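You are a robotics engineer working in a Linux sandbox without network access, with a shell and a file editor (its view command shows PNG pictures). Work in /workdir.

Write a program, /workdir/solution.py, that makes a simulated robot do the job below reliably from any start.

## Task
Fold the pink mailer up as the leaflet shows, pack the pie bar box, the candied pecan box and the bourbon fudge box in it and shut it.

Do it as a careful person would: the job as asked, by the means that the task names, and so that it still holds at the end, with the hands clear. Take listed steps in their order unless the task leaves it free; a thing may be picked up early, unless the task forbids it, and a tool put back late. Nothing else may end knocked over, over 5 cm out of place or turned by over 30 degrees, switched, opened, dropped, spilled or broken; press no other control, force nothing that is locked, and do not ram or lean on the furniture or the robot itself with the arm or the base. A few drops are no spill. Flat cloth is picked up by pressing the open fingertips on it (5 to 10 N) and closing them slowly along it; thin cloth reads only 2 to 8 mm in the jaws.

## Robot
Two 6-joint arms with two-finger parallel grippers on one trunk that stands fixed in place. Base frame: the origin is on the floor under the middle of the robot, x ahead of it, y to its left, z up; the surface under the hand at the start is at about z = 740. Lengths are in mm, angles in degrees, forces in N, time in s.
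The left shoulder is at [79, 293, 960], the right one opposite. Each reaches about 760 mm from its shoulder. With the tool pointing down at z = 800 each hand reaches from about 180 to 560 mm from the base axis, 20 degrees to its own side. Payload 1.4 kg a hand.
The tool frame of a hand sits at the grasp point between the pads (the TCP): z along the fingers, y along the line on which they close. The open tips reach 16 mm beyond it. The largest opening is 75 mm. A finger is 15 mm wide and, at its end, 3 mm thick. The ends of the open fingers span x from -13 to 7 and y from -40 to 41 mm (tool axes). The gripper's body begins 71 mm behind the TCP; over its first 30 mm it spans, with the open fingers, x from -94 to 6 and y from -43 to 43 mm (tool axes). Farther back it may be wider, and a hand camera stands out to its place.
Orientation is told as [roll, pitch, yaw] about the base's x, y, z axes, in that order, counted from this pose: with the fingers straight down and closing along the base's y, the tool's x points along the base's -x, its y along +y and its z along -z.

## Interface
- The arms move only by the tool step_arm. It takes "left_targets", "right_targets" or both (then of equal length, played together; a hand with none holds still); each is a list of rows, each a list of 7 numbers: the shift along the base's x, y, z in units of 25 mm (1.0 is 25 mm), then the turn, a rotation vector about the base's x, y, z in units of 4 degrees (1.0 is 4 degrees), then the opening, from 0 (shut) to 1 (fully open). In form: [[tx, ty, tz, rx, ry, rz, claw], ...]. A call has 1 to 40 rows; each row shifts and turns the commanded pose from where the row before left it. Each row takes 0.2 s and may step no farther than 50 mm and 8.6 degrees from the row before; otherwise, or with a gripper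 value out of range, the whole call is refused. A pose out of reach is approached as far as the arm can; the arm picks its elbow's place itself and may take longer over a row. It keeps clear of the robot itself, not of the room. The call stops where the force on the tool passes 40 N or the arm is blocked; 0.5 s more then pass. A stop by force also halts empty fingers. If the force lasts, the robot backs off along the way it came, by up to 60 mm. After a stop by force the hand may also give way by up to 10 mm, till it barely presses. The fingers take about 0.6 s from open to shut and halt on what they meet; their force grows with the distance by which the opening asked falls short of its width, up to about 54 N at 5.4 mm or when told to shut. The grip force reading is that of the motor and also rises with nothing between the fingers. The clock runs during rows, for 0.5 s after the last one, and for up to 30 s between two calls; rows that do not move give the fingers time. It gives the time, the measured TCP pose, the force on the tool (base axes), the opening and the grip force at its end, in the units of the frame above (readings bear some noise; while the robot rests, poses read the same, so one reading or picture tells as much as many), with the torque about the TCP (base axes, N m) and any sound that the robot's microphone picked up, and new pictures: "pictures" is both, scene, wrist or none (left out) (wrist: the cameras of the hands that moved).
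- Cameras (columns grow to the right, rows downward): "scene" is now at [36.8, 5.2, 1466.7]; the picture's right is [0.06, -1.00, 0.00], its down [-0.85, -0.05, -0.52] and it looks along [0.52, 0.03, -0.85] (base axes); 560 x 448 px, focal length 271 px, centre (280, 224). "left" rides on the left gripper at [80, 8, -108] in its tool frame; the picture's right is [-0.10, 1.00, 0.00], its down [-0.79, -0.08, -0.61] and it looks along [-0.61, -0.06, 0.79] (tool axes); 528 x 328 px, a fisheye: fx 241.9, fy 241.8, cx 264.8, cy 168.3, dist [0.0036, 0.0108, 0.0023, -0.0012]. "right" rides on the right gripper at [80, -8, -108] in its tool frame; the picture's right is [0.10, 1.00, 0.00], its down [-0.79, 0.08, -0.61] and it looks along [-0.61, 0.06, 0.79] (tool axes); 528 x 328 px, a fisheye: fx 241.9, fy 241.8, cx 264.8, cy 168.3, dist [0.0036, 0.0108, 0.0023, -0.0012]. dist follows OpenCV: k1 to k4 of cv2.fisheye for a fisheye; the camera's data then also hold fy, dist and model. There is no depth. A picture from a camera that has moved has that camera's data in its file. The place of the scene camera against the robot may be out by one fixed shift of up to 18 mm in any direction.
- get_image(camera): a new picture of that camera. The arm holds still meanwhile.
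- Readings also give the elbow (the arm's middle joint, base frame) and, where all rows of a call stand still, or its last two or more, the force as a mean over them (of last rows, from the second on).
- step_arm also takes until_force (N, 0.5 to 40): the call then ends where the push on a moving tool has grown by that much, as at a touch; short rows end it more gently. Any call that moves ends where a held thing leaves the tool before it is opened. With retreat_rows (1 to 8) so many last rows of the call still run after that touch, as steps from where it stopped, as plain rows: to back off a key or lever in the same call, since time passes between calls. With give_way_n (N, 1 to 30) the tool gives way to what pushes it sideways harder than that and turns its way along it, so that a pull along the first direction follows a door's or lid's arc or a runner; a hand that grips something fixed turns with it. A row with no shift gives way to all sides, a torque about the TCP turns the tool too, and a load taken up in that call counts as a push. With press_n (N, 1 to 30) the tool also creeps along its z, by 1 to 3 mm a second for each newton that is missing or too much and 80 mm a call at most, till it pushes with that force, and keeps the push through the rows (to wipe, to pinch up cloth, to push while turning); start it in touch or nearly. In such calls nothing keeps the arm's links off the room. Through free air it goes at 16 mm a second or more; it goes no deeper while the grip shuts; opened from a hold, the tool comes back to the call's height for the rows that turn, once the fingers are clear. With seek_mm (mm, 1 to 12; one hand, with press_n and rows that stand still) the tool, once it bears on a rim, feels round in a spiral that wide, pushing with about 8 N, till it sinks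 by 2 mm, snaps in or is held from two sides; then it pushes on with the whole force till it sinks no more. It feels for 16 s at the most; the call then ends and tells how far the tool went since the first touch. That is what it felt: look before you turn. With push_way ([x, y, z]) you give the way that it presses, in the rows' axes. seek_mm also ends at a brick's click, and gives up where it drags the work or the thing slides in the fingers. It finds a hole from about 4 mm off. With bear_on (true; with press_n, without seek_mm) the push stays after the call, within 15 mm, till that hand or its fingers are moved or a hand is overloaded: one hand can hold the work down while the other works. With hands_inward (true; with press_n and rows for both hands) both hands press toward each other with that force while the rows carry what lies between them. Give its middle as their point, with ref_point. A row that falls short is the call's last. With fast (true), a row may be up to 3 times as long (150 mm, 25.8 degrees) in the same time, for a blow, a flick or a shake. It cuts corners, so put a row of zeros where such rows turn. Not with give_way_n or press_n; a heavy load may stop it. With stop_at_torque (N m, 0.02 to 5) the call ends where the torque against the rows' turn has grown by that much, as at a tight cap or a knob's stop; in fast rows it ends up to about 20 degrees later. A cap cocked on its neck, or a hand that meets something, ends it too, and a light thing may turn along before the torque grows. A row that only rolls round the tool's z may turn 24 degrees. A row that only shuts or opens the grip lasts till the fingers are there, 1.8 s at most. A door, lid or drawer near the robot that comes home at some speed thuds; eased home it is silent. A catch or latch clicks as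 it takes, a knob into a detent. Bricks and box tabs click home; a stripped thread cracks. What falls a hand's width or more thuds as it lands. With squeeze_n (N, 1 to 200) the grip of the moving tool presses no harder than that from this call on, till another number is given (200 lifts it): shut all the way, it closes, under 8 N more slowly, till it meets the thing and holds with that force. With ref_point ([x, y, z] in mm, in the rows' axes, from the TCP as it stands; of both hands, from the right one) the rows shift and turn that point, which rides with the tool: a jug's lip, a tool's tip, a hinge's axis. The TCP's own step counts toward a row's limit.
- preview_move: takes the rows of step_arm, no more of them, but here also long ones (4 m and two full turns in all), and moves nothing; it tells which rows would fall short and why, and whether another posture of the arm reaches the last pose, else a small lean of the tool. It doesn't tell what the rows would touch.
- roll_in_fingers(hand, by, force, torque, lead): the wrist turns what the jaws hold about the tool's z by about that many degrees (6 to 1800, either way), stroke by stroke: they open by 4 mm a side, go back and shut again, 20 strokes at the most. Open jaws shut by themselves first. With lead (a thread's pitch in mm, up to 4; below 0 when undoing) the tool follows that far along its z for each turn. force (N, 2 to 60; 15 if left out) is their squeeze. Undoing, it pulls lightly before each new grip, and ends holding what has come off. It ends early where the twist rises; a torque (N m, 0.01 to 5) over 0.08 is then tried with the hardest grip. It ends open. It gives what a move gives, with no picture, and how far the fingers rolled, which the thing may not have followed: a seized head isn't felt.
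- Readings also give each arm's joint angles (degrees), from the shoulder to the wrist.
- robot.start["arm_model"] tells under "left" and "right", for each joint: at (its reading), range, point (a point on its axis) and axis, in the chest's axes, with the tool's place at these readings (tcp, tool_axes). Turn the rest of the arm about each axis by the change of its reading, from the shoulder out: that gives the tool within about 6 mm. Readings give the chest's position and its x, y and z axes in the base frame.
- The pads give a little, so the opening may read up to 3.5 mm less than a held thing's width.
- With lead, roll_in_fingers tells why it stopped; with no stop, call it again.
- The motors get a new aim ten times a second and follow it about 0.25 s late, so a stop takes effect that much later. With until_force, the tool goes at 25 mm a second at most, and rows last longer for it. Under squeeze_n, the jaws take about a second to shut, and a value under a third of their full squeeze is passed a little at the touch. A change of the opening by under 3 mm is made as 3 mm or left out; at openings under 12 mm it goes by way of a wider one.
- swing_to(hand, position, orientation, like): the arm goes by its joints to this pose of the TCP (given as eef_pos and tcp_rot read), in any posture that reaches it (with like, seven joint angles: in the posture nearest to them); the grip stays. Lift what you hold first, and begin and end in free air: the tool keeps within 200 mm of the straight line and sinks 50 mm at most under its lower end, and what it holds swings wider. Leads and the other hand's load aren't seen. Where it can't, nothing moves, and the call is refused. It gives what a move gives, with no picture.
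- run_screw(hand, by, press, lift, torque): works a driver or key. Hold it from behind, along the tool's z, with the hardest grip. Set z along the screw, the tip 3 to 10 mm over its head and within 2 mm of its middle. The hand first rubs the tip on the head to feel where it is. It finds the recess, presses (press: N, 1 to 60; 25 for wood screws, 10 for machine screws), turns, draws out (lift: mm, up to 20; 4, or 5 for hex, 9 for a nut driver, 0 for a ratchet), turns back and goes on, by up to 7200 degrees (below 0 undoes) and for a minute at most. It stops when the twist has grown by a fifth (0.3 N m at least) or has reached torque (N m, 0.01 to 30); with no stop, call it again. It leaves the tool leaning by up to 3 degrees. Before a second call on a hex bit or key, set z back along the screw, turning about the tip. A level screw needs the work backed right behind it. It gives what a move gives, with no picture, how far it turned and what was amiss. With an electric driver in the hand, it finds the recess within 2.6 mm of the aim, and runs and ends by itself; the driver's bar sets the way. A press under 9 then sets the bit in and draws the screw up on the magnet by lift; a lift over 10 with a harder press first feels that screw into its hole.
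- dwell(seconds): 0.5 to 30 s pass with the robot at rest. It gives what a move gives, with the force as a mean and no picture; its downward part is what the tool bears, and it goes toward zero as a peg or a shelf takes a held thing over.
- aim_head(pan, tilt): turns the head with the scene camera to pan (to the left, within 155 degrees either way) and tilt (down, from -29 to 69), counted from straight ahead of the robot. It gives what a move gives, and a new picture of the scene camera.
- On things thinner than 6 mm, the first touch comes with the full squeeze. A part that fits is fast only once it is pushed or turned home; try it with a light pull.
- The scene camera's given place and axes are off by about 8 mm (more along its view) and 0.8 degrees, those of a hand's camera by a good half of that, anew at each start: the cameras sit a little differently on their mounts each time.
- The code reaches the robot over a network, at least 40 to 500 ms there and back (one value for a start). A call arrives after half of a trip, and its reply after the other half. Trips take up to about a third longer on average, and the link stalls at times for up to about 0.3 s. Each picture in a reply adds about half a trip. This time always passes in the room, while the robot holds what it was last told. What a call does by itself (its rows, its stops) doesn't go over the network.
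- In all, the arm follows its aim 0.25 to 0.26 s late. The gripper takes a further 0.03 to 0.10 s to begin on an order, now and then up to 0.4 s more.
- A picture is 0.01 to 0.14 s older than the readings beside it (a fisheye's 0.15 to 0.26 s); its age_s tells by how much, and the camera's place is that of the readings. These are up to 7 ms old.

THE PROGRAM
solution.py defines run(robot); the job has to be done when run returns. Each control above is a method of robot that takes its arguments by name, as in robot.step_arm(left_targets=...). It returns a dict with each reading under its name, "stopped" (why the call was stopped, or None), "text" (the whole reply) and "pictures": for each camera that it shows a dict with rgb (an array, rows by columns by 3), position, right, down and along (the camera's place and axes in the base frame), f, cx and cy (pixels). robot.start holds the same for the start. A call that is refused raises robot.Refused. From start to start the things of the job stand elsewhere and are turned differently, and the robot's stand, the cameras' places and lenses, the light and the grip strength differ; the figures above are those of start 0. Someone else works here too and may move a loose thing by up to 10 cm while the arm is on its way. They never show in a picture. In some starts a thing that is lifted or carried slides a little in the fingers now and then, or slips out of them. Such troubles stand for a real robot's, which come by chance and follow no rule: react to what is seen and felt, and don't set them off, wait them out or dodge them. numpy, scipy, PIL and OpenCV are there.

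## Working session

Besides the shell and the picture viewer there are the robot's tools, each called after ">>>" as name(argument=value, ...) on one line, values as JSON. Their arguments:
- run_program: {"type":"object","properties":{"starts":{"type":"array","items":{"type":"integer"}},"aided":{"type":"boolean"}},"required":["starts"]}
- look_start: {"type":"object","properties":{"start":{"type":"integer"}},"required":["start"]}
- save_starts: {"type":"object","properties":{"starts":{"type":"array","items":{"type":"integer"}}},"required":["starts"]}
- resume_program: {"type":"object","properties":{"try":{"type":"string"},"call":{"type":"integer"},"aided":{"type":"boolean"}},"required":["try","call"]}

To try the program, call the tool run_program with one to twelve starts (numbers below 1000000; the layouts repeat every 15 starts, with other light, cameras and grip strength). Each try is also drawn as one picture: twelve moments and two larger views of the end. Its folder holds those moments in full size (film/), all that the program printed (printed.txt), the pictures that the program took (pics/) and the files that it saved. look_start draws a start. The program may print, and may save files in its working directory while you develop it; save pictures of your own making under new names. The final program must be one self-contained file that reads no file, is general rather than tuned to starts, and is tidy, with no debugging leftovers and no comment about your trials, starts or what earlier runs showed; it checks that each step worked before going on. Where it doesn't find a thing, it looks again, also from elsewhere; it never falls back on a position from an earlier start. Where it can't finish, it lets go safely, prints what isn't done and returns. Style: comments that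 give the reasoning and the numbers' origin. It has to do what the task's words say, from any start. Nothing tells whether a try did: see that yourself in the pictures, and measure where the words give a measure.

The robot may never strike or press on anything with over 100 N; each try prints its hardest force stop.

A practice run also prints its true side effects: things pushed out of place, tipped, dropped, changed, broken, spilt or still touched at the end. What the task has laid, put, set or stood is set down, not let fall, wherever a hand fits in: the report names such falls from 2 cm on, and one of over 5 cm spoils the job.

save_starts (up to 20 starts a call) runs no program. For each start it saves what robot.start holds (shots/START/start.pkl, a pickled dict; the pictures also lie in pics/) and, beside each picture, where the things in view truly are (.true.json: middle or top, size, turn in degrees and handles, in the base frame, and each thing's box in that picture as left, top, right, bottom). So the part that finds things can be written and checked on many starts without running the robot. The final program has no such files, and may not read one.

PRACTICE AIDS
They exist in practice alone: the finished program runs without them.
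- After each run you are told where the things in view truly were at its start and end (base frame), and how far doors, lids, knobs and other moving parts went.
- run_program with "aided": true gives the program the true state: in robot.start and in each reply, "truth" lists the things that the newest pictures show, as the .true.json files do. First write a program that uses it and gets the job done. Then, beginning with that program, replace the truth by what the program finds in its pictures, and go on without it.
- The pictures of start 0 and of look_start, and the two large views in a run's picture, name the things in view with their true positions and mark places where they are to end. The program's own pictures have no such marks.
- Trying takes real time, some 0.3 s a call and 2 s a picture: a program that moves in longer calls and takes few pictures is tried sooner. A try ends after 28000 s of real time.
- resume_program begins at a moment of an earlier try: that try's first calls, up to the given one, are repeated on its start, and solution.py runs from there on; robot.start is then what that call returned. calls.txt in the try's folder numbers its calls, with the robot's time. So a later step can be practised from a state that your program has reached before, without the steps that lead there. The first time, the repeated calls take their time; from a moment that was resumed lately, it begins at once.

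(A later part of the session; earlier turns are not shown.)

```bash
cd /workdir && cat src/p4.py
```

```text
# -------------------------------------------------------------------------------------- looking


def post(s):
    """Where a hand waits between steps: beside the mailer, its camera looking at it from the side."""
    return Way((385, s * 255, 960), lean(s, 30, 8, 75))


def aside(s):
    """Where an arm hides nothing of the table from the head's camera."""
    return Way((255, s * 540, 950), lean(s, 8, 8))


def look_from(bot, place, pictures='both'):
    """Brings both hands to place(side); the two still rows let the arms settle before the pictures."""
    bot.go({s: place(s) for s in HAND}, step=40, turn=8, hold=2, pictures=pictures)
    return list(bot.views().values())


def spreads(pose, creases):
    return np.r_[pose, pose, pose / 3, np.full(len(NAMES) - 1, creases)]


def find_blank(bot):
    """Finds the flat blank with the head's camera; gives that view, fitted to it, and the fit's information."""
    for pan, tilt in ((0, 58), (0, 50), (20, 58), (-20, 58), (0, 66)):
        bot.go({s: aside(s) for s in HAND}, step=40, turn=8)
        bot.reply = bot.robot.aim_head(pan=pan, tilt=tilt)
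        view = bot.views()[0]
        bot.box = Box(search_pose([view], Box()))
        info, matched = fit_edges([view], bot.box, spreads(10, .01), (10, 1), (6, 4, 3, 2))
        if matched > .6:
            return view, info
    raise Failed('the flat mailer is not to be seen')


# Tip x, y from the hands' midline, height, tilt, fwd, yaw: poses as varied as those of the work to come.
CALIBRATION_POSES = ((400, 170, 170, 25, 10, 20), (380, 130, 120, 25, 12, 75), (450, 140, 80, 55, 15, 85),
                     (440, 120, 70, 58, 25, 0), (340, 150, 60, 50, 5, -15), (330, 120, 70, 12, 8, 0),
                     (470, 110, 90, 5, 30, 10), (420, 140, 110, 0, 5, 80), (350, 160, 100, 40, 25, 45),
                     (460, 170, 60, 20, 5, -20), (390, 110, 150, 45, 0, 10), (430, 120, 60, 30, 20, 55))


def calibrate(bot):
    """Finds the joints' offsets and the cameras' mounts from pictures of the flat blank.

    The read poses of the hands are off by up to 6 degrees, the folds need them within about 2 mm. Each
    picture tells how its camera must move for the blank's outline to fit; these moves are explained by six
    offsets and a mount per arm, the head camera's mount and the blank's pose (33 unknowns)."""
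    find_blank(bot)
    midline = np.clip(bot.box.to_base((50, 0, 0))[1], -60, 60)
    shots = [bot.reply]
    for k, (x, y, z, *angles) in enumerate(CALIBRATION_POSES):
        shift = midline + (0, 50, -50)[k % 3]
        bot.go({s: Way((x, shift + s * y, TABLE + z), lean(s, *angles), 30) for s in HAND},
               step=35, turn=8, hold=2, pictures='wrist', may_stop=True)
        shots.append(bot.reply)
    view = look_from(bot, aside, 'scene')[0]
    last, box = bot.reply, bot.box.but()
    if np.linalg.norm(search_pose([view], box)[:2] - box.pose[:2]) > 18:
        raise Failed('the mailer was moved during the calibration')
    first = {1: 0, -1: 12, 0: 24}
    prior = np.diag(1 / np.r_[np.tile([2.5] * 6 + [4] * 3 + [.6] * 3, 2), [8] * 3, [.8] * 3, [20, 20, 3]] ** 2)
    x = np.zeros(33)
    for reaches in ((14, 8, 5, 3, 3), (6, 4, 3, 2)):
        data = []
        for bot.reply in shots:
            for s, view in bot.views().items():
                p, R, J = view.p, view.R, np.zeros((6, 33))
                if reaches[0] > 10:
                    lock_on(view, bot.box)
                info, matched = fit_edges([view], bot.box.but(), spreads(.01, .01), (15, 5), reaches)
                if matched < .6:
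                    continue
                if s:
                    _, _, points, axes = bot.arm[s].fk(bot.joints(s))
                    J[:, first[s]:first[s] + 6] = np.vstack([np.radians(np.cross(axes, p - points)).T, axes.T])
                m = first[s] + 6 * abs(s)
                J[:3, m:m + 3] = J[3:, m + 3:m + 6] = R
                J[:2, 30:32] = -np.eye(2)
                J[:, 32] = -np.r_[np.radians(np.cross(UP, p - bot.box.to_base((0, 0, 0)))), UP]
                # The joints' play leaves each picture about 0.6 mm and 0.2 degrees off on its own.
                cover = np.linalg.inv(info[-6:, -6:] + 1e-4 * np.eye(6)) + np.diag([.36] * 3 + [.04] * 3)
                data.append((s, J, np.r_[view.p - p, to_rv(view.R @ R.T)], np.linalg.inv(cover)))
        d = np.zeros(33)
        for k in range(6):
            misses = [(y - J @ d) @ W @ (y - J @ d) for _, J, y, W in data]
            rows = [(J, y, W / (1 + min(k, 1) * miss / 20)) for (_, J, y, W), miss in zip(data, misses)]
            d = np.linalg.solve(prior + sum(J.T @ W @ J for J, _, W in rows),
                                sum(J.T @ W @ y for J, y, W in rows) - prior @ x)
        x += d
        bot.box.state[:3] += d[30:]
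        for s, m in first.items():
            bot.mount[s] = bot.mount[s] + d[m + 6 * abs(s):][:6]
            if s:
                bot.arm[s].offsets = bot.arm[s].offsets + d[m:m + 6]
    bot.reply = last
    agreeing = [s for (s, *_), miss in zip(data, misses) if miss < 30]
    if min(agreeing.count(s) for s in HAND) < 7:
        raise Failed('the calibration pictures disagree')


def survey(bot, *creases):
    """Measures the mailer from both posts and the head; creases names those that may be far from expected."""
    views = look_from(bot, post)
    found = []
    for anywhere in (False, True):
        box, cameras = bot.box.but(), [copy.copy(view) for view in views]
        if anywhere:
            box.state[:3] = search_pose(views, box)
        for _ in range(2):
            box.state[:3] = climb(lambda p: overlap(views, box.but(p)), box.pose, (8, 8, 3), 2)[0]
            scan_creases(views, box, creases)
        _, matched = fit_edges(cameras, box, spreads(6, 6), (.8, .25), (7, 5, 4, 3, 2))
        found.append((matched, box))
        if matched > .7:
            break
    bot.matched, bot.box = max(found, key=lambda f: f[0])
    if min(bot.latched.values()) > 1 and abs(bot.box.pose[2]) < 30:
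        poses = {name: find_good(views[:1], name, bot.box, inside=True) for name in GOODS}
        bot.packed = {name: V(*bot.box.from_base(V(*pose[:2], TABLE))[:2], wrap(2 * (pose[2] - bot.box.pose[2])) / 2)
                      for name, pose in poses.items() if pose is not None}
    bot.resync()


def via(bot, s, *ways, **options):
    return bot.go({s: list(ways)}, **options)


def withdraw(bot):
    """Backs both hands out from wherever they are: along the fingers, which taper, then over the lid."""
    for s in (bot.busy, -bot.busy):
        here = bot.here(s)
        if np.linalg.norm(here.p - post(s).p) < 30:
            continue
        here = here.but(w=min(75, bot.width(s) + 8))
        via(bot, s, here, hold=2, may_stop=True, squeeze_n=200)
        via(bot, s, here.but(-110 * here.R[:, 2]), step=12, may_stop=True)
        x, y, _ = bot.tip(s)
        if s * y < 120:
            via(bot, s, Way((min(x, 360), y, 990), lean(s, 50, 10)), step=15, may_stop=True)
        via(bot, s, post(s), may_stop=True)


# ---------------------------------------------------------------------------------------- goods

WORK_ZONE = (-365, 330)         # y between which the blank and the fingers sweep the table


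def locate_goods(bot, names):
    """Finds these goods on the table with the arms aside, turning the head for any that it misses."""
    for name in names:
        bot.goods.pop(name, None)
    bot.go({s: aside(s) for s in HAND}, step=40, turn=8)
    for pan in (0, 25, -25):
        bot.reply = bot.robot.aim_head(pan=pan, tilt=58)
        views = [bot.views()[0]]
        for name in set(names) - set(bot.goods):
            pose = find_good(views, name, bot.box)
            if pose is not None:
                bot.goods[name] = pose
        if set(names) <= set(bot.goods):
            break
    if pan:
        bot.reply = bot.robot.aim_head(pan=0, tilt=58)


def grip_way(s, pose, fwd, z=TABLE):
    """Jaws round a good that lies at pose, the tool pointing along it by fwd.

    The pads reach ahead of a leaning tip, so the tip goes 12 mm short of the middle, 10 mm over the ground."""
    Z = yawed(pose[2])
    return Way(V(*pose[:2], z) + Z @ V(-12, 0, 10), Z @ lean(s, 0, fwd), 72)


def plate_gap(arm, way):
    """How far the gripper, its camera and the wrist stay ahead of the robot's own plate."""
    q, _ = arm.ik(way.tcp(), way.R, arm.q0)
    corners = np.vstack(arm_solids(arm, q, way.w, False)[:5])
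    return corners[corners[:, 2] < PLATE[:, 2].max() + 25, 0].min() - PLATE[:, 0].max() + 10


def choose_grip(bot, pose, leans):
    """The hand, the good's pose as seen from the end that is gripped, and the lean; None if out of reach."""
    s = 1 if pose[1] > 0 else -1
    options = []
    for flip in (0, 180):
        for rank, fwd in enumerate(leans):
            way = grip_way(s, pose + (0, 0, flip), fwd)
            room = min(min(bot.arm[s].slack(w), plate_gap(bot.arm[s], w)) for w in (way, way.but(120 * UP)))
            if room > 3:
                options.append((min(room, 12) - 3 * rank, flip, fwd))
    if options:
        _, flip, fwd = max(options)
        return s, pose + (0, 0, flip), fwd


def rake(bot, pose):
    """Draws a good that no grip reaches toward the shoulder, with the fingertips behind it."""
    s = 1 if pose[1] > 0 else -1
    away = V(*pose[:2], 0) - V(*bot.arm[s].points[0, :2], 0)
    heading = np.degrees(np.arctan2(away[1], away[0]))
    u, skew = unit(away), heading - pose[2]
    edge = min(GOOD[0] / 2 / (abs(cos(skew)) + 1e-6), (GOOD[1] / 2 + 12 * abs(cos(skew))) / (abs(sin(skew)) + 1e-6))
    for fwd in (25, 33, 40, 46):        # beyond 46 degrees the hand's camera would touch the table
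        behind = Way(V(*pose[:2], TABLE + 9) + u * (edge + 16 + fwd / 4), yawed(heading) @ lean(s, 0, fwd), 20)
        if bot.arm[s].slack(behind.but(30 * UP)) > -1:
            break
    via(bot, s, behind.but(70 * UP - 60 * u), behind.but(30 * UP), may_stop=True)
    drawn = behind.but(-u * np.clip(np.linalg.norm(away) - 430, 60, 140))
    via(bot, s, behind, drawn, drawn.but(10 * u + 5 * UP), drawn.but(80 * UP + 10 * u), step=12, may_stop=True)


def pick(bot, name, leans):
    """Grips and lifts a good. Gives the hand and its lean, or None if no grip with these leans reaches it."""
    for _ in range(3):
        choice = choose_grip(bot, bot.goods[name], leans)
        if choice is None:
            return None
        s, pose, fwd = choice
        way = grip_way(s, pose, fwd)
        via(bot, s, way.but(120 * UP), way.but(60 * UP), step=35, turn=8, hold=2, pictures='wrist')
        # Someone may have moved it meanwhile, and the hand's camera sees it better anyway.
        seen = find_good([bot.views()[s]], name, bot.box)
        if seen is None:
            raise Failed(f'the {name} box is not where it was')
        bot.goods[name] = seen
        if np.linalg.norm(seen[:2] - pose[:2]) < 25:
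            break
    way = grip_way(s, V(*seen[:2], pose[2] + wrap(2 * (seen[2] - pose[2])) / 2), fwd)
    via(bot, s, way.but(30 * UP), way, step=12, hold=1)
    via(bot, s, way.but(w=0), hold=4, squeeze_n=16)
    convey(bot, s, way.but(35 * UP, w=0))
    return s, fwd


def holds_good(bot, s):
    return 39 < bot.width(s) < 51


def convey(bot, s, *ways, **options):
    """Moves a gripped good and checks that it is still between the jaws."""
    if not via(bot, s, *ways, may_stop=True, **options) or not holds_good(bot, s):
        raise Failed('the good is not in the hand, or it met something')


def lower(bot, s, way):
    """Lowers a gripped good to way, or until it touches down; tells whether it got there."""
    via(bot, s, way.but(-3 * UP), step=5, hold=1, may_stop=True, until_force=9)
    return bot.tip(s)[2] < way.p[2] + 9


def gap_to(pose, others):
    """Least distance on the table from a good's centre line to these outlines, less half the good's width."""
    line = [V(*pose[:2]) + t * V(cos(pose[2]), sin(pose[2])) for t in (-30, 0, 30)]
    return min(-cv2.pointPolygonTest(cv2.convexHull(P[:, :2].astype(np.float32)), tuple(p), True)
               for P in others for p in line) - GOOD[1] / 2


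def in_the_way(pose):
    y = good_corners(pose)[:, 1]
    return y.max() > WORK_ZONE[0] and y.min() < WORK_ZONE[1]


def lay_aside(bot, name, s, fwd):
    """Sets the good in the hand down beside the work zone, lengthwise, where it is easy to grip again."""
    others = outlines(bot.box) + [good_corners(pose) for other, pose in bot.goods.items() if other != name]
    spots = [V(x, y, 0) for y in ((420, 500) if s > 0 else (-440, -400)) for x in (420, 370, 480)]
    way = grip_way(s, max(spots, key=lambda pose: min(gap_to(pose, others), 45)), fwd).but(w=0)
    convey(bot, s, way.but(35 * UP), way.but(15 * UP), step=20)
    lower(bot, s, way)
    here = bot.here(s).but(w=68)
    via(bot, s, here, here, here.but(70 * UP), step=15, squeeze_n=200)


def park(bot, name):
    held = pick(bot, name, (27, 15, 36, 4, -6))
    if held is None:
        rake(bot, bot.goods[name])
    else:
        lay_aside(bot, name, *held)


def clear_table(bot):
    """Parks every good that lies where the mailer is to be folded."""
    for _ in range(9):
        locate_goods(bot, GOODS)
        names = [name for name, pose in bot.goods.items() if in_the_way(pose)]
        if not names:
            return
        try:
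            park(bot, max(names, key=lambda name: abs(bot.goods[name][1])))
        except Failed:
            withdraw(bot)


# --------------------------------------------------------------------------- moving the mailer

ACROSS = V(397, 30, -90)        # lid to the right: each long crease lies between the hands
AHEAD = V(430, 0, 0)            # lid away from the robot: each side faces a hand
NEAR = V(382, 0, 0)             # the same, with the wings in reach
SHUT = V(392, 45, -87)          # lid to the right again: one hand is before the tuck flap, one behind the lid

DRAG_SPOTS = [(x, s * y) for s in HAND for x, y in
              ((-92, 128), (92, 128), (207, 120), (280, 45), (0, 205), (0, 135), (-95, 55), (190, 45))]


def drag(bot, goal):
    """One stroke of both fingertips pressed on the flat blank, toward the goal pose.

    Finger and table grip the card about equally, so the fingers must be far apart and on small flaps to turn
    it, and about a tenth of the turn is lost. They keep 285 mm ahead, where there is always table."""
    box = bot.box
    pivot, end = box.to_base((50, 0, 0)), Box(goal).to_base((50, 0, 0))
    turns = {np.clip(1.12 * wrap(goal[2] - box.pose[2]), -most, most) for most in (75, 55, 35, 15, 0)}
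    best = (-np.inf,)
    for turn, shift in [(turn, part * (end - pivot)) for turn in turns for part in (1, .6, .3)]:
        paths = np.array([[pivot + t * shift + yawed(t * turn) @ (box.to_base((*spot, CARD)) - pivot)
                           for t in np.linspace(0, 1, 9)] for spot in DRAG_SPOTS])
        usable = {s: paths[(paths[..., 0].min(1) > 285) & (paths[..., 0].max(1) < 580)
                           & (np.linalg.norm(paths[..., :2] - bot.arm[s].points[0, :2], axis=2).max(1) < 550)]
                  for s in HAND}
        for left in usable[1]:
            for right in usable[-1]:
                apart = (left - right)[:, 1].min()
                span = min(np.linalg.norm(left[0] - right[0]), 400)
                score = abs(turn) + np.linalg.norm(shift) / 3 + span / 3 + apart / 20
                if apart > 160 and score > best[0]:
                    best = (score, {1: left, -1: right}, turn / 1.12, shift)
    if len(best) == 1:
        raise Failed('no place to press on the blank')
    _, path, turn, shift = best

    def way(s, k):
        p = path[s][k]
        return Way(p, lean(s, 8 + max(0, 100 - s * p[1]) / 8, np.interp(p[0], [400, 600], [0, 25])))

    bot.go({s: way(s, 0).but(30 * UP) for s in HAND}, step=35, turn=8)
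    bot.go({s: way(s, 0).but(F=-6 * UP) for s in HAND}, step=10, hold=1)
    bot.go({s: [way(s, k).but(F=3 * unit(path[s][k] - path[s][k - 1]) - 6 * UP) for k in range(1, 9)]
            for s in HAND}, step=14, hold=1)
    bot.go({s: [bot.here(s).but(z * UP) for z in (3, 45)] for s in HAND}, step=12)
    yaw = box.pose[2] + turn
    box.state[:3] = (*(pivot + shift - yawed(yaw) @ V(50, 0, 0))[:2], yaw)


def front_grip(box, y, flip, tilt, up=38):
    """Jaws astride the front wall at Y = y, so far up the wall, leaning along it by tilt."""
    R = box.axes @ rv(0, box['front'] - 90, 0) @ rv(tilt, 0, 0) @ yawed(flip) @ DOWNWARD
    return Way(box.to_base(box.on('front', -64 - up, y, 0)), R)


def seize(bot, s, way, squeeze):
    via(bot, s, way.but(-80 * way.R[:, 2], w=40), step=35, turn=8)
    via(bot, s, way.but(w=40), step=20)
    via(bot, s, way, hold=3, squeeze_n=squeeze)
    if not 1 < bot.width(s) < 8:
        raise Failed('the front wall is not between the jaws')


def let_go(bot, s):
    here = bot.here(s).but(w=40)
    via(bot, s, here, here, here.but(-80 * here.R[:, 2]), squeeze_n=200)


def carry(bot, goal):
    """Pinches the front wall and slides the mailer as far toward the goal pose as one wrist can turn."""
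    box = bot.box
    change = V(*(goal[:2] - box.pose[:2]), wrap(goal[2] - box.pose[2]))
    stages = [box.but(box.pose + t * change) for t in np.linspace(0, 1, 7)]
    options = []
    for s in HAND:
        for grip in [(s * 45, flip, tilt) for flip in (90, -90) for tilt in (0, 12, -12)]:
            ways = [front_grip(stage, *grip) for stage in stages]
            room = [bot.arm[s].slack(way) if s * way.p[1] > -45 else -1
                    for way in [front_grip(box, *grip, up=118)] + ways]
            n = (np.minimum.accumulate(room) > 6).sum()
            options.append((n, min(*room[:max(n, 1)], 20) - abs(grip[2]) / 4, s, ways))
    n, _, s, ways = max(options, key=lambda option: option[:2])
    if n < 3:
        raise Failed('the front wall is out of reach')
    seize(bot, s, ways[0], 30)
    via(bot, s, *[way.but(2 * UP) for way in ways[1:n - 1]], step=12, turn=4, hold=1)
    bot.box = stages[n - 2]
    let_go(bot, s)
```

```bash
cd /workdir && cat src/p5.py
```

```text
# -------------------------------------------------------------------------------------- folding
# The creases are far stiffer than the card is heavy, so one hand holds the mailer down while the other folds.
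# A crease springs back to about 0.55 * (farthest angle - 8 degrees), so each is bent well past its goal.


class Arc:
    """The swing of a flap about a hinge point, from direction out (0 degrees) toward direction up (90)."""

    def __init__(self, hinge, out, up=UP):
        self.hinge, self.out, self.up = V(*hinge), V(*out), V(*up)

    def along(self, t):
        return self.out * cos(t) + self.up * sin(t)

    def onward(self, t):
        return self.up * cos(t) - self.out * sin(t)

    def at(self, t, r, behind=0):
        return self.hinge + r * self.along(t) - behind * self.onward(t)


def hold(bot, s, x, y, R, force, pull=0):
    """Presses a shut hand on the card at (x, y). It touches first: loaded in the air, it would swerve."""
    z = CARD + 6 * abs(R[2, 0])         # a corner of the 12 mm wide tip touches first
    via(bot, s, bot.way((x, y, 25), R))
    via(bot, s, bot.way((x, y, z), R, F=-2 * UP), step=10, hold=1)
    x, y, _ = bot.box.from_base(bot.tip(s))
    via(bot, s, bot.way((x, y, z), R, F=(pull, 0, -force)), step=8)
    bot.grip_point = bot.tip(s)


def follow(bot, s):
    """The holding hand yields sideways, and the mailer goes with it."""
    bot.box.state[:2] += (bot.tip(s) - bot.grip_point)[:2]
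    bot.grip_point = bot.tip(s)


def lifted(bot, s, *heights):
    return [bot.here(s).but(z * UP) for z in heights]


def hold_floor(bot, s, x=6):
    """Holds the mailer by its floor, leaning so as to clear the front wall, the lid and the other hand."""
    R = lean(s, 20, 32)
    via(bot, s, bot.way((-45, s * 110, 150), R), bot.way((-35, s * 35, 110), R), bot.way((-10, s * 22, 60), R), step=35)
    hold(bot, s, x, s * 20, R, 17)


def leave_floor(bot, s):
    R = lean(s, 20, 32)
    via(bot, s, *lifted(bot, s, 3), bot.way((-10, s * 22, 60), R), bot.way((-38, s * 35, 120), R),
        bot.way((-45, s * 150, 160), R))


def tuck_gap(box):
    """Height of the tuck flap's edge over the table."""
    return box.on('tuck', 308, 0, -CARD / 2)[2]


def prise_lid(bot):
    """No finger gets under the flat blank. So one is pushed against the tuck flap's edge and lifts it by
    friction until the lid's crease keeps a few degrees."""
    R = yawed(-10) @ lean(-1, 9, 10)
    hold_R = lean(1, 25, 8)
    bot.go({1: bot.way((100, -10, 50), hold_R), -1: bot.way((320, 0, 40), R, 44, -1)}, step=35, turn=8)
    hold(bot, 1, 102, -10, hold_R, 17, pull=-3)
    push = 9

    def way(p, F=(0, 0, 0)):
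        return bot.way(p, R, 44, -1, F)

    via(bot, -1, way((319, 0, 15)))
    via(bot, -1, way((319, 0, 0), (0, 0, -7)), step=6, hold=1)
    via(bot, -1, way((304, 0, 0), (-5, 0, -8)), way((303, 0, 0), (-push, 0, -11)), step=5, hold=1)
    x = bot.box.from_base(bot.tip(-1, -1))[0]
    if abs(x - 302) > 12:
        raise Failed('the fingertip did not catch the edge')
    arc = Arc((x - 181, 0, 0), (1, 0, 0))
    for step, angles in ((5, (0, 5, 10)), (8, (17, 24, 31))):
        via(bot, -1, *[way(arc.at(t, 181), -push * arc.along(t) + 1.7 * min(1, t / 8) * arc.onward(t)) for t in angles],
            step=step)
    via(bot, -1, way(arc.at(31, 186) + 5 * UP), way(arc.at(31, 210) + 5 * UP), step=12)
    via(bot, 1, *lifted(bot, 1, 3, 50))
    bot.box['lid'] = 4
    return 'lid',


def crease_tuck(bot):
    """Gets a finger under the tuck flap and creases it: raised, it is the ramp that lets a finger under the lid."""
    arc = Arc((251, 0, 1), (1, 0, 0))
    z = np.clip(tuck_gap(bot.box) - 4, 6, 9)

    def way(t, load=1):
        R = lean(-1, np.interp(t, [30, 112], [52, 40]), 8)
        return bot.way(arc.at(t, 42, 2), R, 44, -1, load * (6 * arc.onward(t) - np.interp(t, [100, 120], [0, 2]) * arc.along(t)))

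    R, hold_R = lean(-1, 52, 8), lean(1, 25, 8)
    bot.go({1: bot.way((100, -10, 50), hold_R), -1: bot.way((335, 0, 40), R, 44, -1)}, step=35, turn=8)
    hold(bot, 1, 102, -10, hold_R, 10)
    via(bot, -1, bot.way((325, 0, z), R, 44, -1), bot.way((295, 0, z), R, 44, -1), step=12)
    via(bot, 1, *lifted(bot, 1, 3, 25))
    hold(bot, 1, 200, 0, lean(1, 48, 10), 16)
    via(bot, -1, *[way(t) for t in np.linspace(15, 112, 7)], step=12, hold=1)
    via(bot, -1, way(95, 0), way(75, 0), bot.way((300, 0, 45), R, 44, -1), bot.way((330, 0, 90), R, 44, -1), step=15)
    via(bot, 1, *lifted(bot, 1, 3, 50))
    bot.box['tuck'] = 57
    return 'tuck', 'lid'


def under_lid(t):
    """Tool axes for the right finger under the lid while that stands at t degrees."""
    return (yawed(np.interp(t, [90, 130], [-18, 0]))
            @ lean(-1, np.interp(t, [5, 30, 80, 150], [52, 72, 62, 22]), np.interp(t, [90, 150], [0, 12])))


def crease_front(bot):
    """Holds the front wall down and lifts all the rest by the lid, so that the wall rests raised afterwards."""
    arc, hold_R = Arc((-64, -15, 1), (1, 0, 0)), lean(1, 25, 8)
    bot.go({1: bot.way((-86, -10, 40), hold_R), -1: bot.way((320, -15, 60), under_lid(0))}, step=35, turn=8)
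    hold(bot, 1, -86, -10, hold_R, 15)
    via(bot, -1, *[bot.way((x, -15, z), under_lid(0)) for x, z in ((290, 20), (275, 8), (245, 8))])
    via(bot, -1, *[bot.way(arc.at(t, r), under_lid(t), F=arc.onward(t)) for t, r in
                   ((2, 303), (5, 294), (10, 290), (20, 288), (30, 280), (40, 265), (50, 250), (58, 240))], step=12, hold=1)
    via(bot, -1, *[bot.way(arc.at(t, r), under_lid(t)) for t, r in ((45, 262), (30, 285), (15, 300), (8, 320))],
        bot.way((310, -15, 50), under_lid(0)), bot.way((330, -15, 100), under_lid(0)), step=30)
    via(bot, 1, *lifted(bot, 1, 3, 50))
    bot.box = bot.box.but(front=16, lid=8)
    return 'front', 'back', 'lid'


def raise_walls(bot):
    """Folds the front wall over onto the floor and, while the left finger stays on it as the holder, the back
    wall likewise. Bent to 160 degrees they spring back to about upright."""
    front, back = Arc((-64, 25, 1), (-1, 0, 0)), Arc((64, 0, 1), (1, 0, 0))

    def left(t, load=1.):
        R = lean(1, np.interp(t, [30, 118, 150], [52, 38, 42]), 10)
        F = 5 * front.onward(t) - np.interp(t, [100, 120, 150], [0, 2, 1]) * front.along(t)
        return bot.way(front.at(t, 47, np.interp(t, [110, 140], [2, 4])), R, np.interp(t, [112, 140], [44, 0]), 1, load * F)

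    def right(t, load=1.):
        r = np.interp(t, [58, 82, 112], [165, 88, 50])      # the finger slides from the lid down to the wall
        F = 300 / r * back.onward(t) - np.interp(t, [105, 125, 150], [0, 1.5, 1]) * back.along(t)
        return bot.way(back.at(t, r, 4), under_lid(t), F=load * F)

    R, hold_R = lean(1, 52, 10), lean(-1, 42, 12)
    bot.go({1: bot.way((-150, 25, 50), R, 44, 1), -1: [bot.way((170, -15, 140), hold_R), bot.way((60, -15, 70), hold_R)]}, step=35)
    hold(bot, -1, 10, -5, hold_R, 16)
    via(bot, 1, bot.way((-142, 25, 8), R, 44, 1), bot.way((-116, 25, 8), R, 44, 1), step=12)
    via(bot, 1, *[left(t) for t in (20, 35, 50, 66, 81, 97, 112, 126, 140, 152)], step=10, hold=1)
    via(bot, 1, left(162, 3.6), step=6, hold=2)
    via(bot, 1, left(155, 2.6), step=6)
    follow(bot, -1)
    via(bot, -1, *lifted(bot, -1, 3), bot.way((60, 0, 70), hold_R),
        *[bot.way((x, 0, z), under_lid(0)) for x, z in ((290, 110), (320, 60), (290, 20), (275, 8), (245, 8))])
    via(bot, -1, *[right(t) for t in (4, 12, 24, 36, 47, 58, 64, 70, 76, 82)], step=14, hold=1)
    via(bot, -1, *[right(t) for t in (92, 102, 112, 120, 132, 142, 152)], step=12, hold=1)
    R = lean(1, 42, 10)
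    via(bot, 1, *[left(t, 0).but(w=0) for t in (145, 125, 105, 85)], bot.way((-120, 5, 60), R), bot.way((-220, 5, 100), R), step=15)
    via(bot, -1, right(163, 3), step=6, hold=25)
    via(bot, -1, *[right(t, 0) for t in (145, 125, 110, 95, 79)], right(79, 0).but(bot.box.axes @ V(70, 0, 10)), step=15)
    bot.box = bot.box.but(front=90, back=83, lid=0, tuck=44)
    for side in HAND.values():
        bot.box[side + ' front ear'], bot.box[side + ' back ear'] = -28, -13       # the floor bent them back
    return 'front', 'back', 'lid', 'tuck'


def fold_ear(bot, s, end):
    """Sweeps the ear on side s of the front (end = -1) or back wall (1) to about 155 degrees.

    If its wall tips inward the ear digs into the side flap. So the finger pushes low, and the holding hand
    leans on the front wall, which is the softer one, and keeps it at 80 degrees."""
    wall = 'front' if end < 0 else 'back'
    name = f'{HAND[s]} {wall} ear'
    w, start = 82 if end < 0 else min(90, bot.box[wall] + 6), min(bot.box[name], 0)
    arc = Arc((end * (64 + 13 * cos(w)), s * 100, 3 + 13 * sin(w)), (0, s, 0), (-end * sin(w), 0, cos(w)))

    def R(t):
        return yawed(s * (15 if end < 0 else np.interp(t, [0, 70, 150], [12, 22, 40]))) @ lean(s, 54)

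    def way(t, load=2):
        p = arc.at(t, 44, np.interp(t, [0, 60, 120], [9, 5, 7])) + np.interp(t, [100, 150], [0, 5]) * UP
        return bot.way(p, R(t), F=load * arc.onward(t))

    hold_floor(bot, -s, -26 if end < 0 else 6)
    entry = [(-115, 190, 140), (-115, 178, 40)] if end < 0 else [(20, 215, 120), (30, 192, 30), (98, 180, 18)]
    via(bot, s, *[bot.way((x, s * y, z), R(0)) for x, y, z in entry], bot.way(arc.at(start, 44) + (end * 32, 0, 0), R(0)))
    via(bot, s, *[way(t) for t in (start, 20, 40, 60, 80, 100, 120, 140, 158 + 5 * end)], step=12, hold=3)
    via(bot, s, *[way(t, 0) for t in (140, 120, 100, 80)], bot.way((end * 20, s * 150, 30), R(80)),
        bot.way((0, s * 200, 110), R(0)), step=18)
    leave_floor(bot, -s)
    bot.box[name] = 82
    return name, wall


def crease_side(bot, s):
    """Rolls the mailer by its front wall onto side s, so that the table bends the side flap up at its root."""
    box = bot.box
    grip, hinge = front_grip(box, s * 55, -s * 90, 0), box.to_base((0, s * 103, 0))

    def way(a):
        Q = box.axes @ rv(-s * a, 0, 0) @ box.axes.T
        return Way(hinge + Q @ (grip.p - hinge) + min(a, 30) / 2 * UP, Q @ grip.R)

    seize(bot, s, grip, 200)
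    via(bot, s, *[way(a) for a in (15, 30, 45, 60)], step=15, turn=5, hold=2)
    via(bot, s, *[way(a) for a in (45, 30, 15, 0)], step=15, turn=5, hold=1)
    let_go(bot, s)
    box[HAND[s] + ' outer'] = 20
    return HAND[s] + ' outer',


def hold_front(bot, s):
    """Holds the mailer down by its front wall and keeps that upright, so that its end stops the side wall at
    90 degrees. The side wall would pass a leaning wall and lever the ears inward."""
    def way(angle, down=0):
        return front_grip(bot.box.but(front=angle), s * 42, -s * 90, -s * 33).but(F=-down * UP)

    seize(bot, s, way(bot.box['front']), 200)
    via(bot, s, way(89, 3), way(89, 13), step=6, turn=3, hold=1)


def roll_side(bot, s):
    """Stands the side wall up and rolls its inner wall over the ears until both tabs click into the floor.

    The lower finger keeps the outer wall upright while the upper one folds the inner wall over; then both
    pinch the double wall lightly and slide down it."""
    arc, side = Arc((-6, s * 103, 1), (0, s, 0)), HAND[s]

    def R(tilt):
        return square(s, tilt, 32)

    def outside(tilt, w, z, push, lift=0):
        return bot.way((-6, s * 105, z), R(tilt), w, s, (0, -s * push, lift))

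    def astride(w, z, down=0):
        return bot.way((-6, s * 99, z), R(0), w, F=-down * UP)

    hold_front(bot, -s)
    clicks = bot.clicks
    via(bot, s, bot.way((-15, s * 275, 120), R(30)), bot.way((-6, s * 262, 15), R(55)), bot.way((-6, s * 215, 15), R(55)))
    via(bot, s, *[bot.way(arc.at(t, 100, 2), R(55), w, -s, 1.5 * arc.onward(t))
                  for t, w in ((12, 0), (30, 0), (50, 20), (70, 62), (88, 64))], step=12, hold=1)
    via(bot, s, outside(55, 64, 46, 6), step=8, hold=1)
    via(bot, s, outside(48, 62, 40, 7), outside(42, 57, 34, 7), outside(31, 50, 30, 6), step=6, turn=3, hold=1)
    # The tabs scrape over the floor for the last 20 degrees: the inner finger pushes low and pulls up a little.
    via(bot, s, outside(24, 50, 26, 5), outside(16, 45, 19, 5), outside(8, 38, 15, 5), outside(2, 31, 13, 5),
        step=6, turn=3, hold=1)
    via(bot, s, outside(0, 22, 13, 3, 4), outside(0, 14, 15, 3, 4), step=6, turn=3, hold=2)
    for _ in range(2):
        via(bot, s, astride(30, 20), astride(30, 36), step=8)
        via(bot, s, astride(0, 36), step=4, hold=3, squeeze_n=10)
        via(bot, s, astride(0, 30, 8), step=4, hold=2)
        via(bot, s, astride(0, 22, 12), step=4, hold=2)
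        if bot.latched[s] + bot.clicks - clicks >= 2:
            break
    bot.latched[s] += bot.clicks - clicks
    here = bot.here(s).but(w=36)
    via(bot, s, here, here, bot.way((-35, s * 99, 100), R(0), 36), bot.way((-40, s * 190, 150), R(15)), step=15, squeeze_n=200)
    via(bot, -s, bot.here(-s).but(2 * UP))
    let_go(bot, -s)
    bot.box = bot.box.but(front=88, back=88, **{f'{side} {name}': 90 for name in ('outer', 'top', 'inner', 'front ear', 'back ear')})
    return side + ' outer', side + ' top'


def open_lid(bot):
    """Bends the lid back so that it rests about 25 degrees beyond upright and leaves room for the hands."""
    R = lean(1, 20, 42)
    hold_floor(bot, -1)
    via(bot, 1, bot.way((-20, 130, 130), R), bot.way((10, 65, 105), R))
    via(bot, 1, *[bot.way((x, 60, z), R) for x, z in ((50, 105), (100, 125), (145, 112))], step=15, hold=5)
    via(bot, 1, bot.way((90, 60, 130), R), bot.way((0, 130, 150), R))
    leave_floor(bot, -1)
    bot.box['lid'] = -26
    return 'lid', 'tuck'


def fold_wing(bot, s):
    """Folds a lid wing flat onto the lid between the jaws; it springs back to a little over 90 degrees."""
    name, box = HAND[s] + ' wing', bot.box.but(lid=bot.box['lid'] + 10)      # the lid yields by 10 degrees

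    def way(y, ahead, w, push=(0, 0), yaw=0):
        R = yawed(s * yaw) @ rv(0, 12, 0) @ lean(s, 66, 0, 90)
        return bot.way(box.on('lid', 189, s * y, ahead), R, w, 1 if R[0, 1] < 0 else -1, (-push[0], -s * push[1], 0))

    clear = bot.way((20, s * 200, 150), lean(s, 45, 15, 45))
    hold_floor(bot, -s, -5)
    via(bot, s, clear, way(185, -25, 0, yaw=20), way(165, -38, 0, yaw=20), way(132, -38, 0, yaw=20))
    via(bot, s, way(132, -8, 0, (2, 0), 15), way(130, 7, 10, (3, 1), 10), way(122, 22, 30, (2, 1.5), 5),
        way(112, 31, 50, (1, 2)), way(100, 33, 64, (0, 2)), way(82, 33, 64, (0, 2)), step=12, hold=1)
    via(bot, s, way(80, 35, 38, (0, 2)), way(70, 27, 30, (0, 2)), way(66, 15, 18, (0, 1)), way(65, 2, 0), step=12, hold=2)
    via(bot, s, way(66, 20, 30), way(80, 33, 60), way(105, 33, 64), way(160, 33, 64), clear, step=14)
    leave_floor(bot, -s)
    bot.box[name] = 93
    return name, 'lid'


# ------------------------------------------------------------------------- packing and shutting
# The goods lie side by side, lengthwise from front to back. The jaws cannot come near the side walls, so the
# first two are laid near the middle and spread apart; the third goes between them. The wings come down at
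# Y = 86 to 92, which leaves a gap of about 62 mm.


def middle_gap(bot):
    """Middle and width of the free strip between two packed goods."""
    low, high = sorted((good_corners(pose)[:, 1] for pose in bot.packed.values()), key=np.mean)
    return (low.max() + high.min()) / 2, high.min() - low.max()


def pack(bot, name):
    locate_goods(bot, [other for other in GOODS if other not in bot.packed])
    if name not in bot.goods:
        raise Failed(f'the {name} box is not to be seen')
    held = pick(bot, name, (30, 24, 34))        # with these leans the hand fits between front wall and lid
    if held is None:
        return park(bot, name)
    s, fwd = held
    if len(bot.packed) == 2:
        y = middle_gap(bot)[0]
    else:
        y = 32 * (-np.sign(sum(pose[1] for pose in bot.packed.values())) or s)

    def way(x, y, z, w=0):
        return grip_way(s, V(*bot.box.to_base((x, y, 0))[:2], bot.box.pose[2]), fwd, TABLE + CARD + z).but(w=w)

    # The good stays low as long as it can, lest it slip, and passes ahead of the wing.
    path = [way(20, s * 195, 35), way(-8, s * 165, 78), way(-15, y, 78), way(3, y, 72)]
    try:
        convey(bot, s, *path, way(3, y, 30), step=20)
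        if not lower(bot, s, way(3, y, 0)):
            raise Failed('the good came down on something')
    except Failed:
        if holds_good(bot, s):
            convey(bot, s, bot.here(s).but((path[-1].p[2] - bot.tip(s)[2]) * UP), path[1], step=20)
            lay_aside(bot, name, s, fwd)
        raise
    here = bot.here(s).but(w=53)
    via(bot, s, here, here, here, here.but(25 * UP), way(-5, y, 80, 53), way(-45, y, 115, 53), way(-45, s * 200, 140, 53),
        step=15, squeeze_n=200)


def spread(bot):
    """Opens the jaws between the first two goods and so pushes them toward the sides."""
    y, R = middle_gap(bot)[0], lean(1, 0, 20)

    def way(y, z, w=0):
        return bot.way((0, y, z), R, w)

    via(bot, 1, bot.way((-55, 200, 150), R), bot.way((-55, y, 125), R), way(y, 85), way(y, 35))
    via(bot, 1, way(y, 9), way(y / 2, 9, 16), way(0, 9, 32), way(0, 9, 46), step=8, hold=2)
    via(bot, 1, way(0, 9, 38), way(0, 85, 38), bot.way((-55, 0, 125), R), bot.way((-55, 200, 150), R))


def shut(bot):
    """Shuts the lid with the left jaws astride the tuck flap's crease while the right hand backs the mailer.

    The front finger curls the tuck flap to 115 degrees, so that it clears the front wall; the other keeps the
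    lid from springing open and at last presses it down."""
    def straddle(lid, tuck, r=47, push=1.5):
        box, tilt = bot.box.but(lid=lid, tuck=tuck), np.interp(lid, [-27, 20, 66], [34, 26, 18])
        p, (Rs, _) = box.on('tuck', 251 + r, 20, -2.5), box.but((0, 0, 0)).frames()
        inward, onward = (Rs[NAMES.index(name), :, 2] for name in ('lid', 'tuck'))
        w = (box.on('lid', 200, 20, -5.5) - p) @ inward / (V(cos(tilt), 0, sin(tilt)) @ inward)
        return bot.way(p, square(1, tilt, 25), np.clip(w, 40, 75), 1, push * onward)

    def press(x, z, tilt, force):
        return bot.way((x, 20, z), square(1, tilt, 25), 75, -1, -force * UP)

    R = lean(-1, 58, 15)
    via(bot, -1, bot.way((220, 20, 150), R), bot.way((135, 20, 48), R), bot.way((80, 20, 38), R))
    via(bot, -1, bot.way((64, 20, 38), R), step=6, hold=1)
    lid, tuck = bot.box['lid'], bot.box['tuck']
    first = straddle(lid, tuck, push=0)
    via(bot, 1, *[first.but(bot.box.axes @ V(x, 0, z)) for x, z in ((-125, 35), (5, 35), (25, 0))])
    via(bot, 1, *[straddle(*t) for t in ((lid, tuck), (-10, 50), (0, 60), (12, 75), (20, 88), (28, 104, 47, 2.5))], step=10, hold=1)
    via(bot, 1, *[straddle(*t, 3) for t in ((40, 114, 44), (54, 116, 42), (62, 116, 40), (71, 114, 38))], step=8, hold=1)
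    via(bot, 1, press(10, 84, 4, 3), step=6, turn=3, hold=1)
    via(bot, 1, press(6, 76, -6, 5), press(5, 70, -8, 11), step=5, turn=3, hold=30)
    bot.go({1: lifted(bot, 1, 4, 80), -1: [bot.way((x, 20, z), R) for x, z in ((90, 40), (160, 110))]}, step=12)
    bot.box = bot.box.but(lid=90, tuck=90)
    return 'lid', 'tuck'
```

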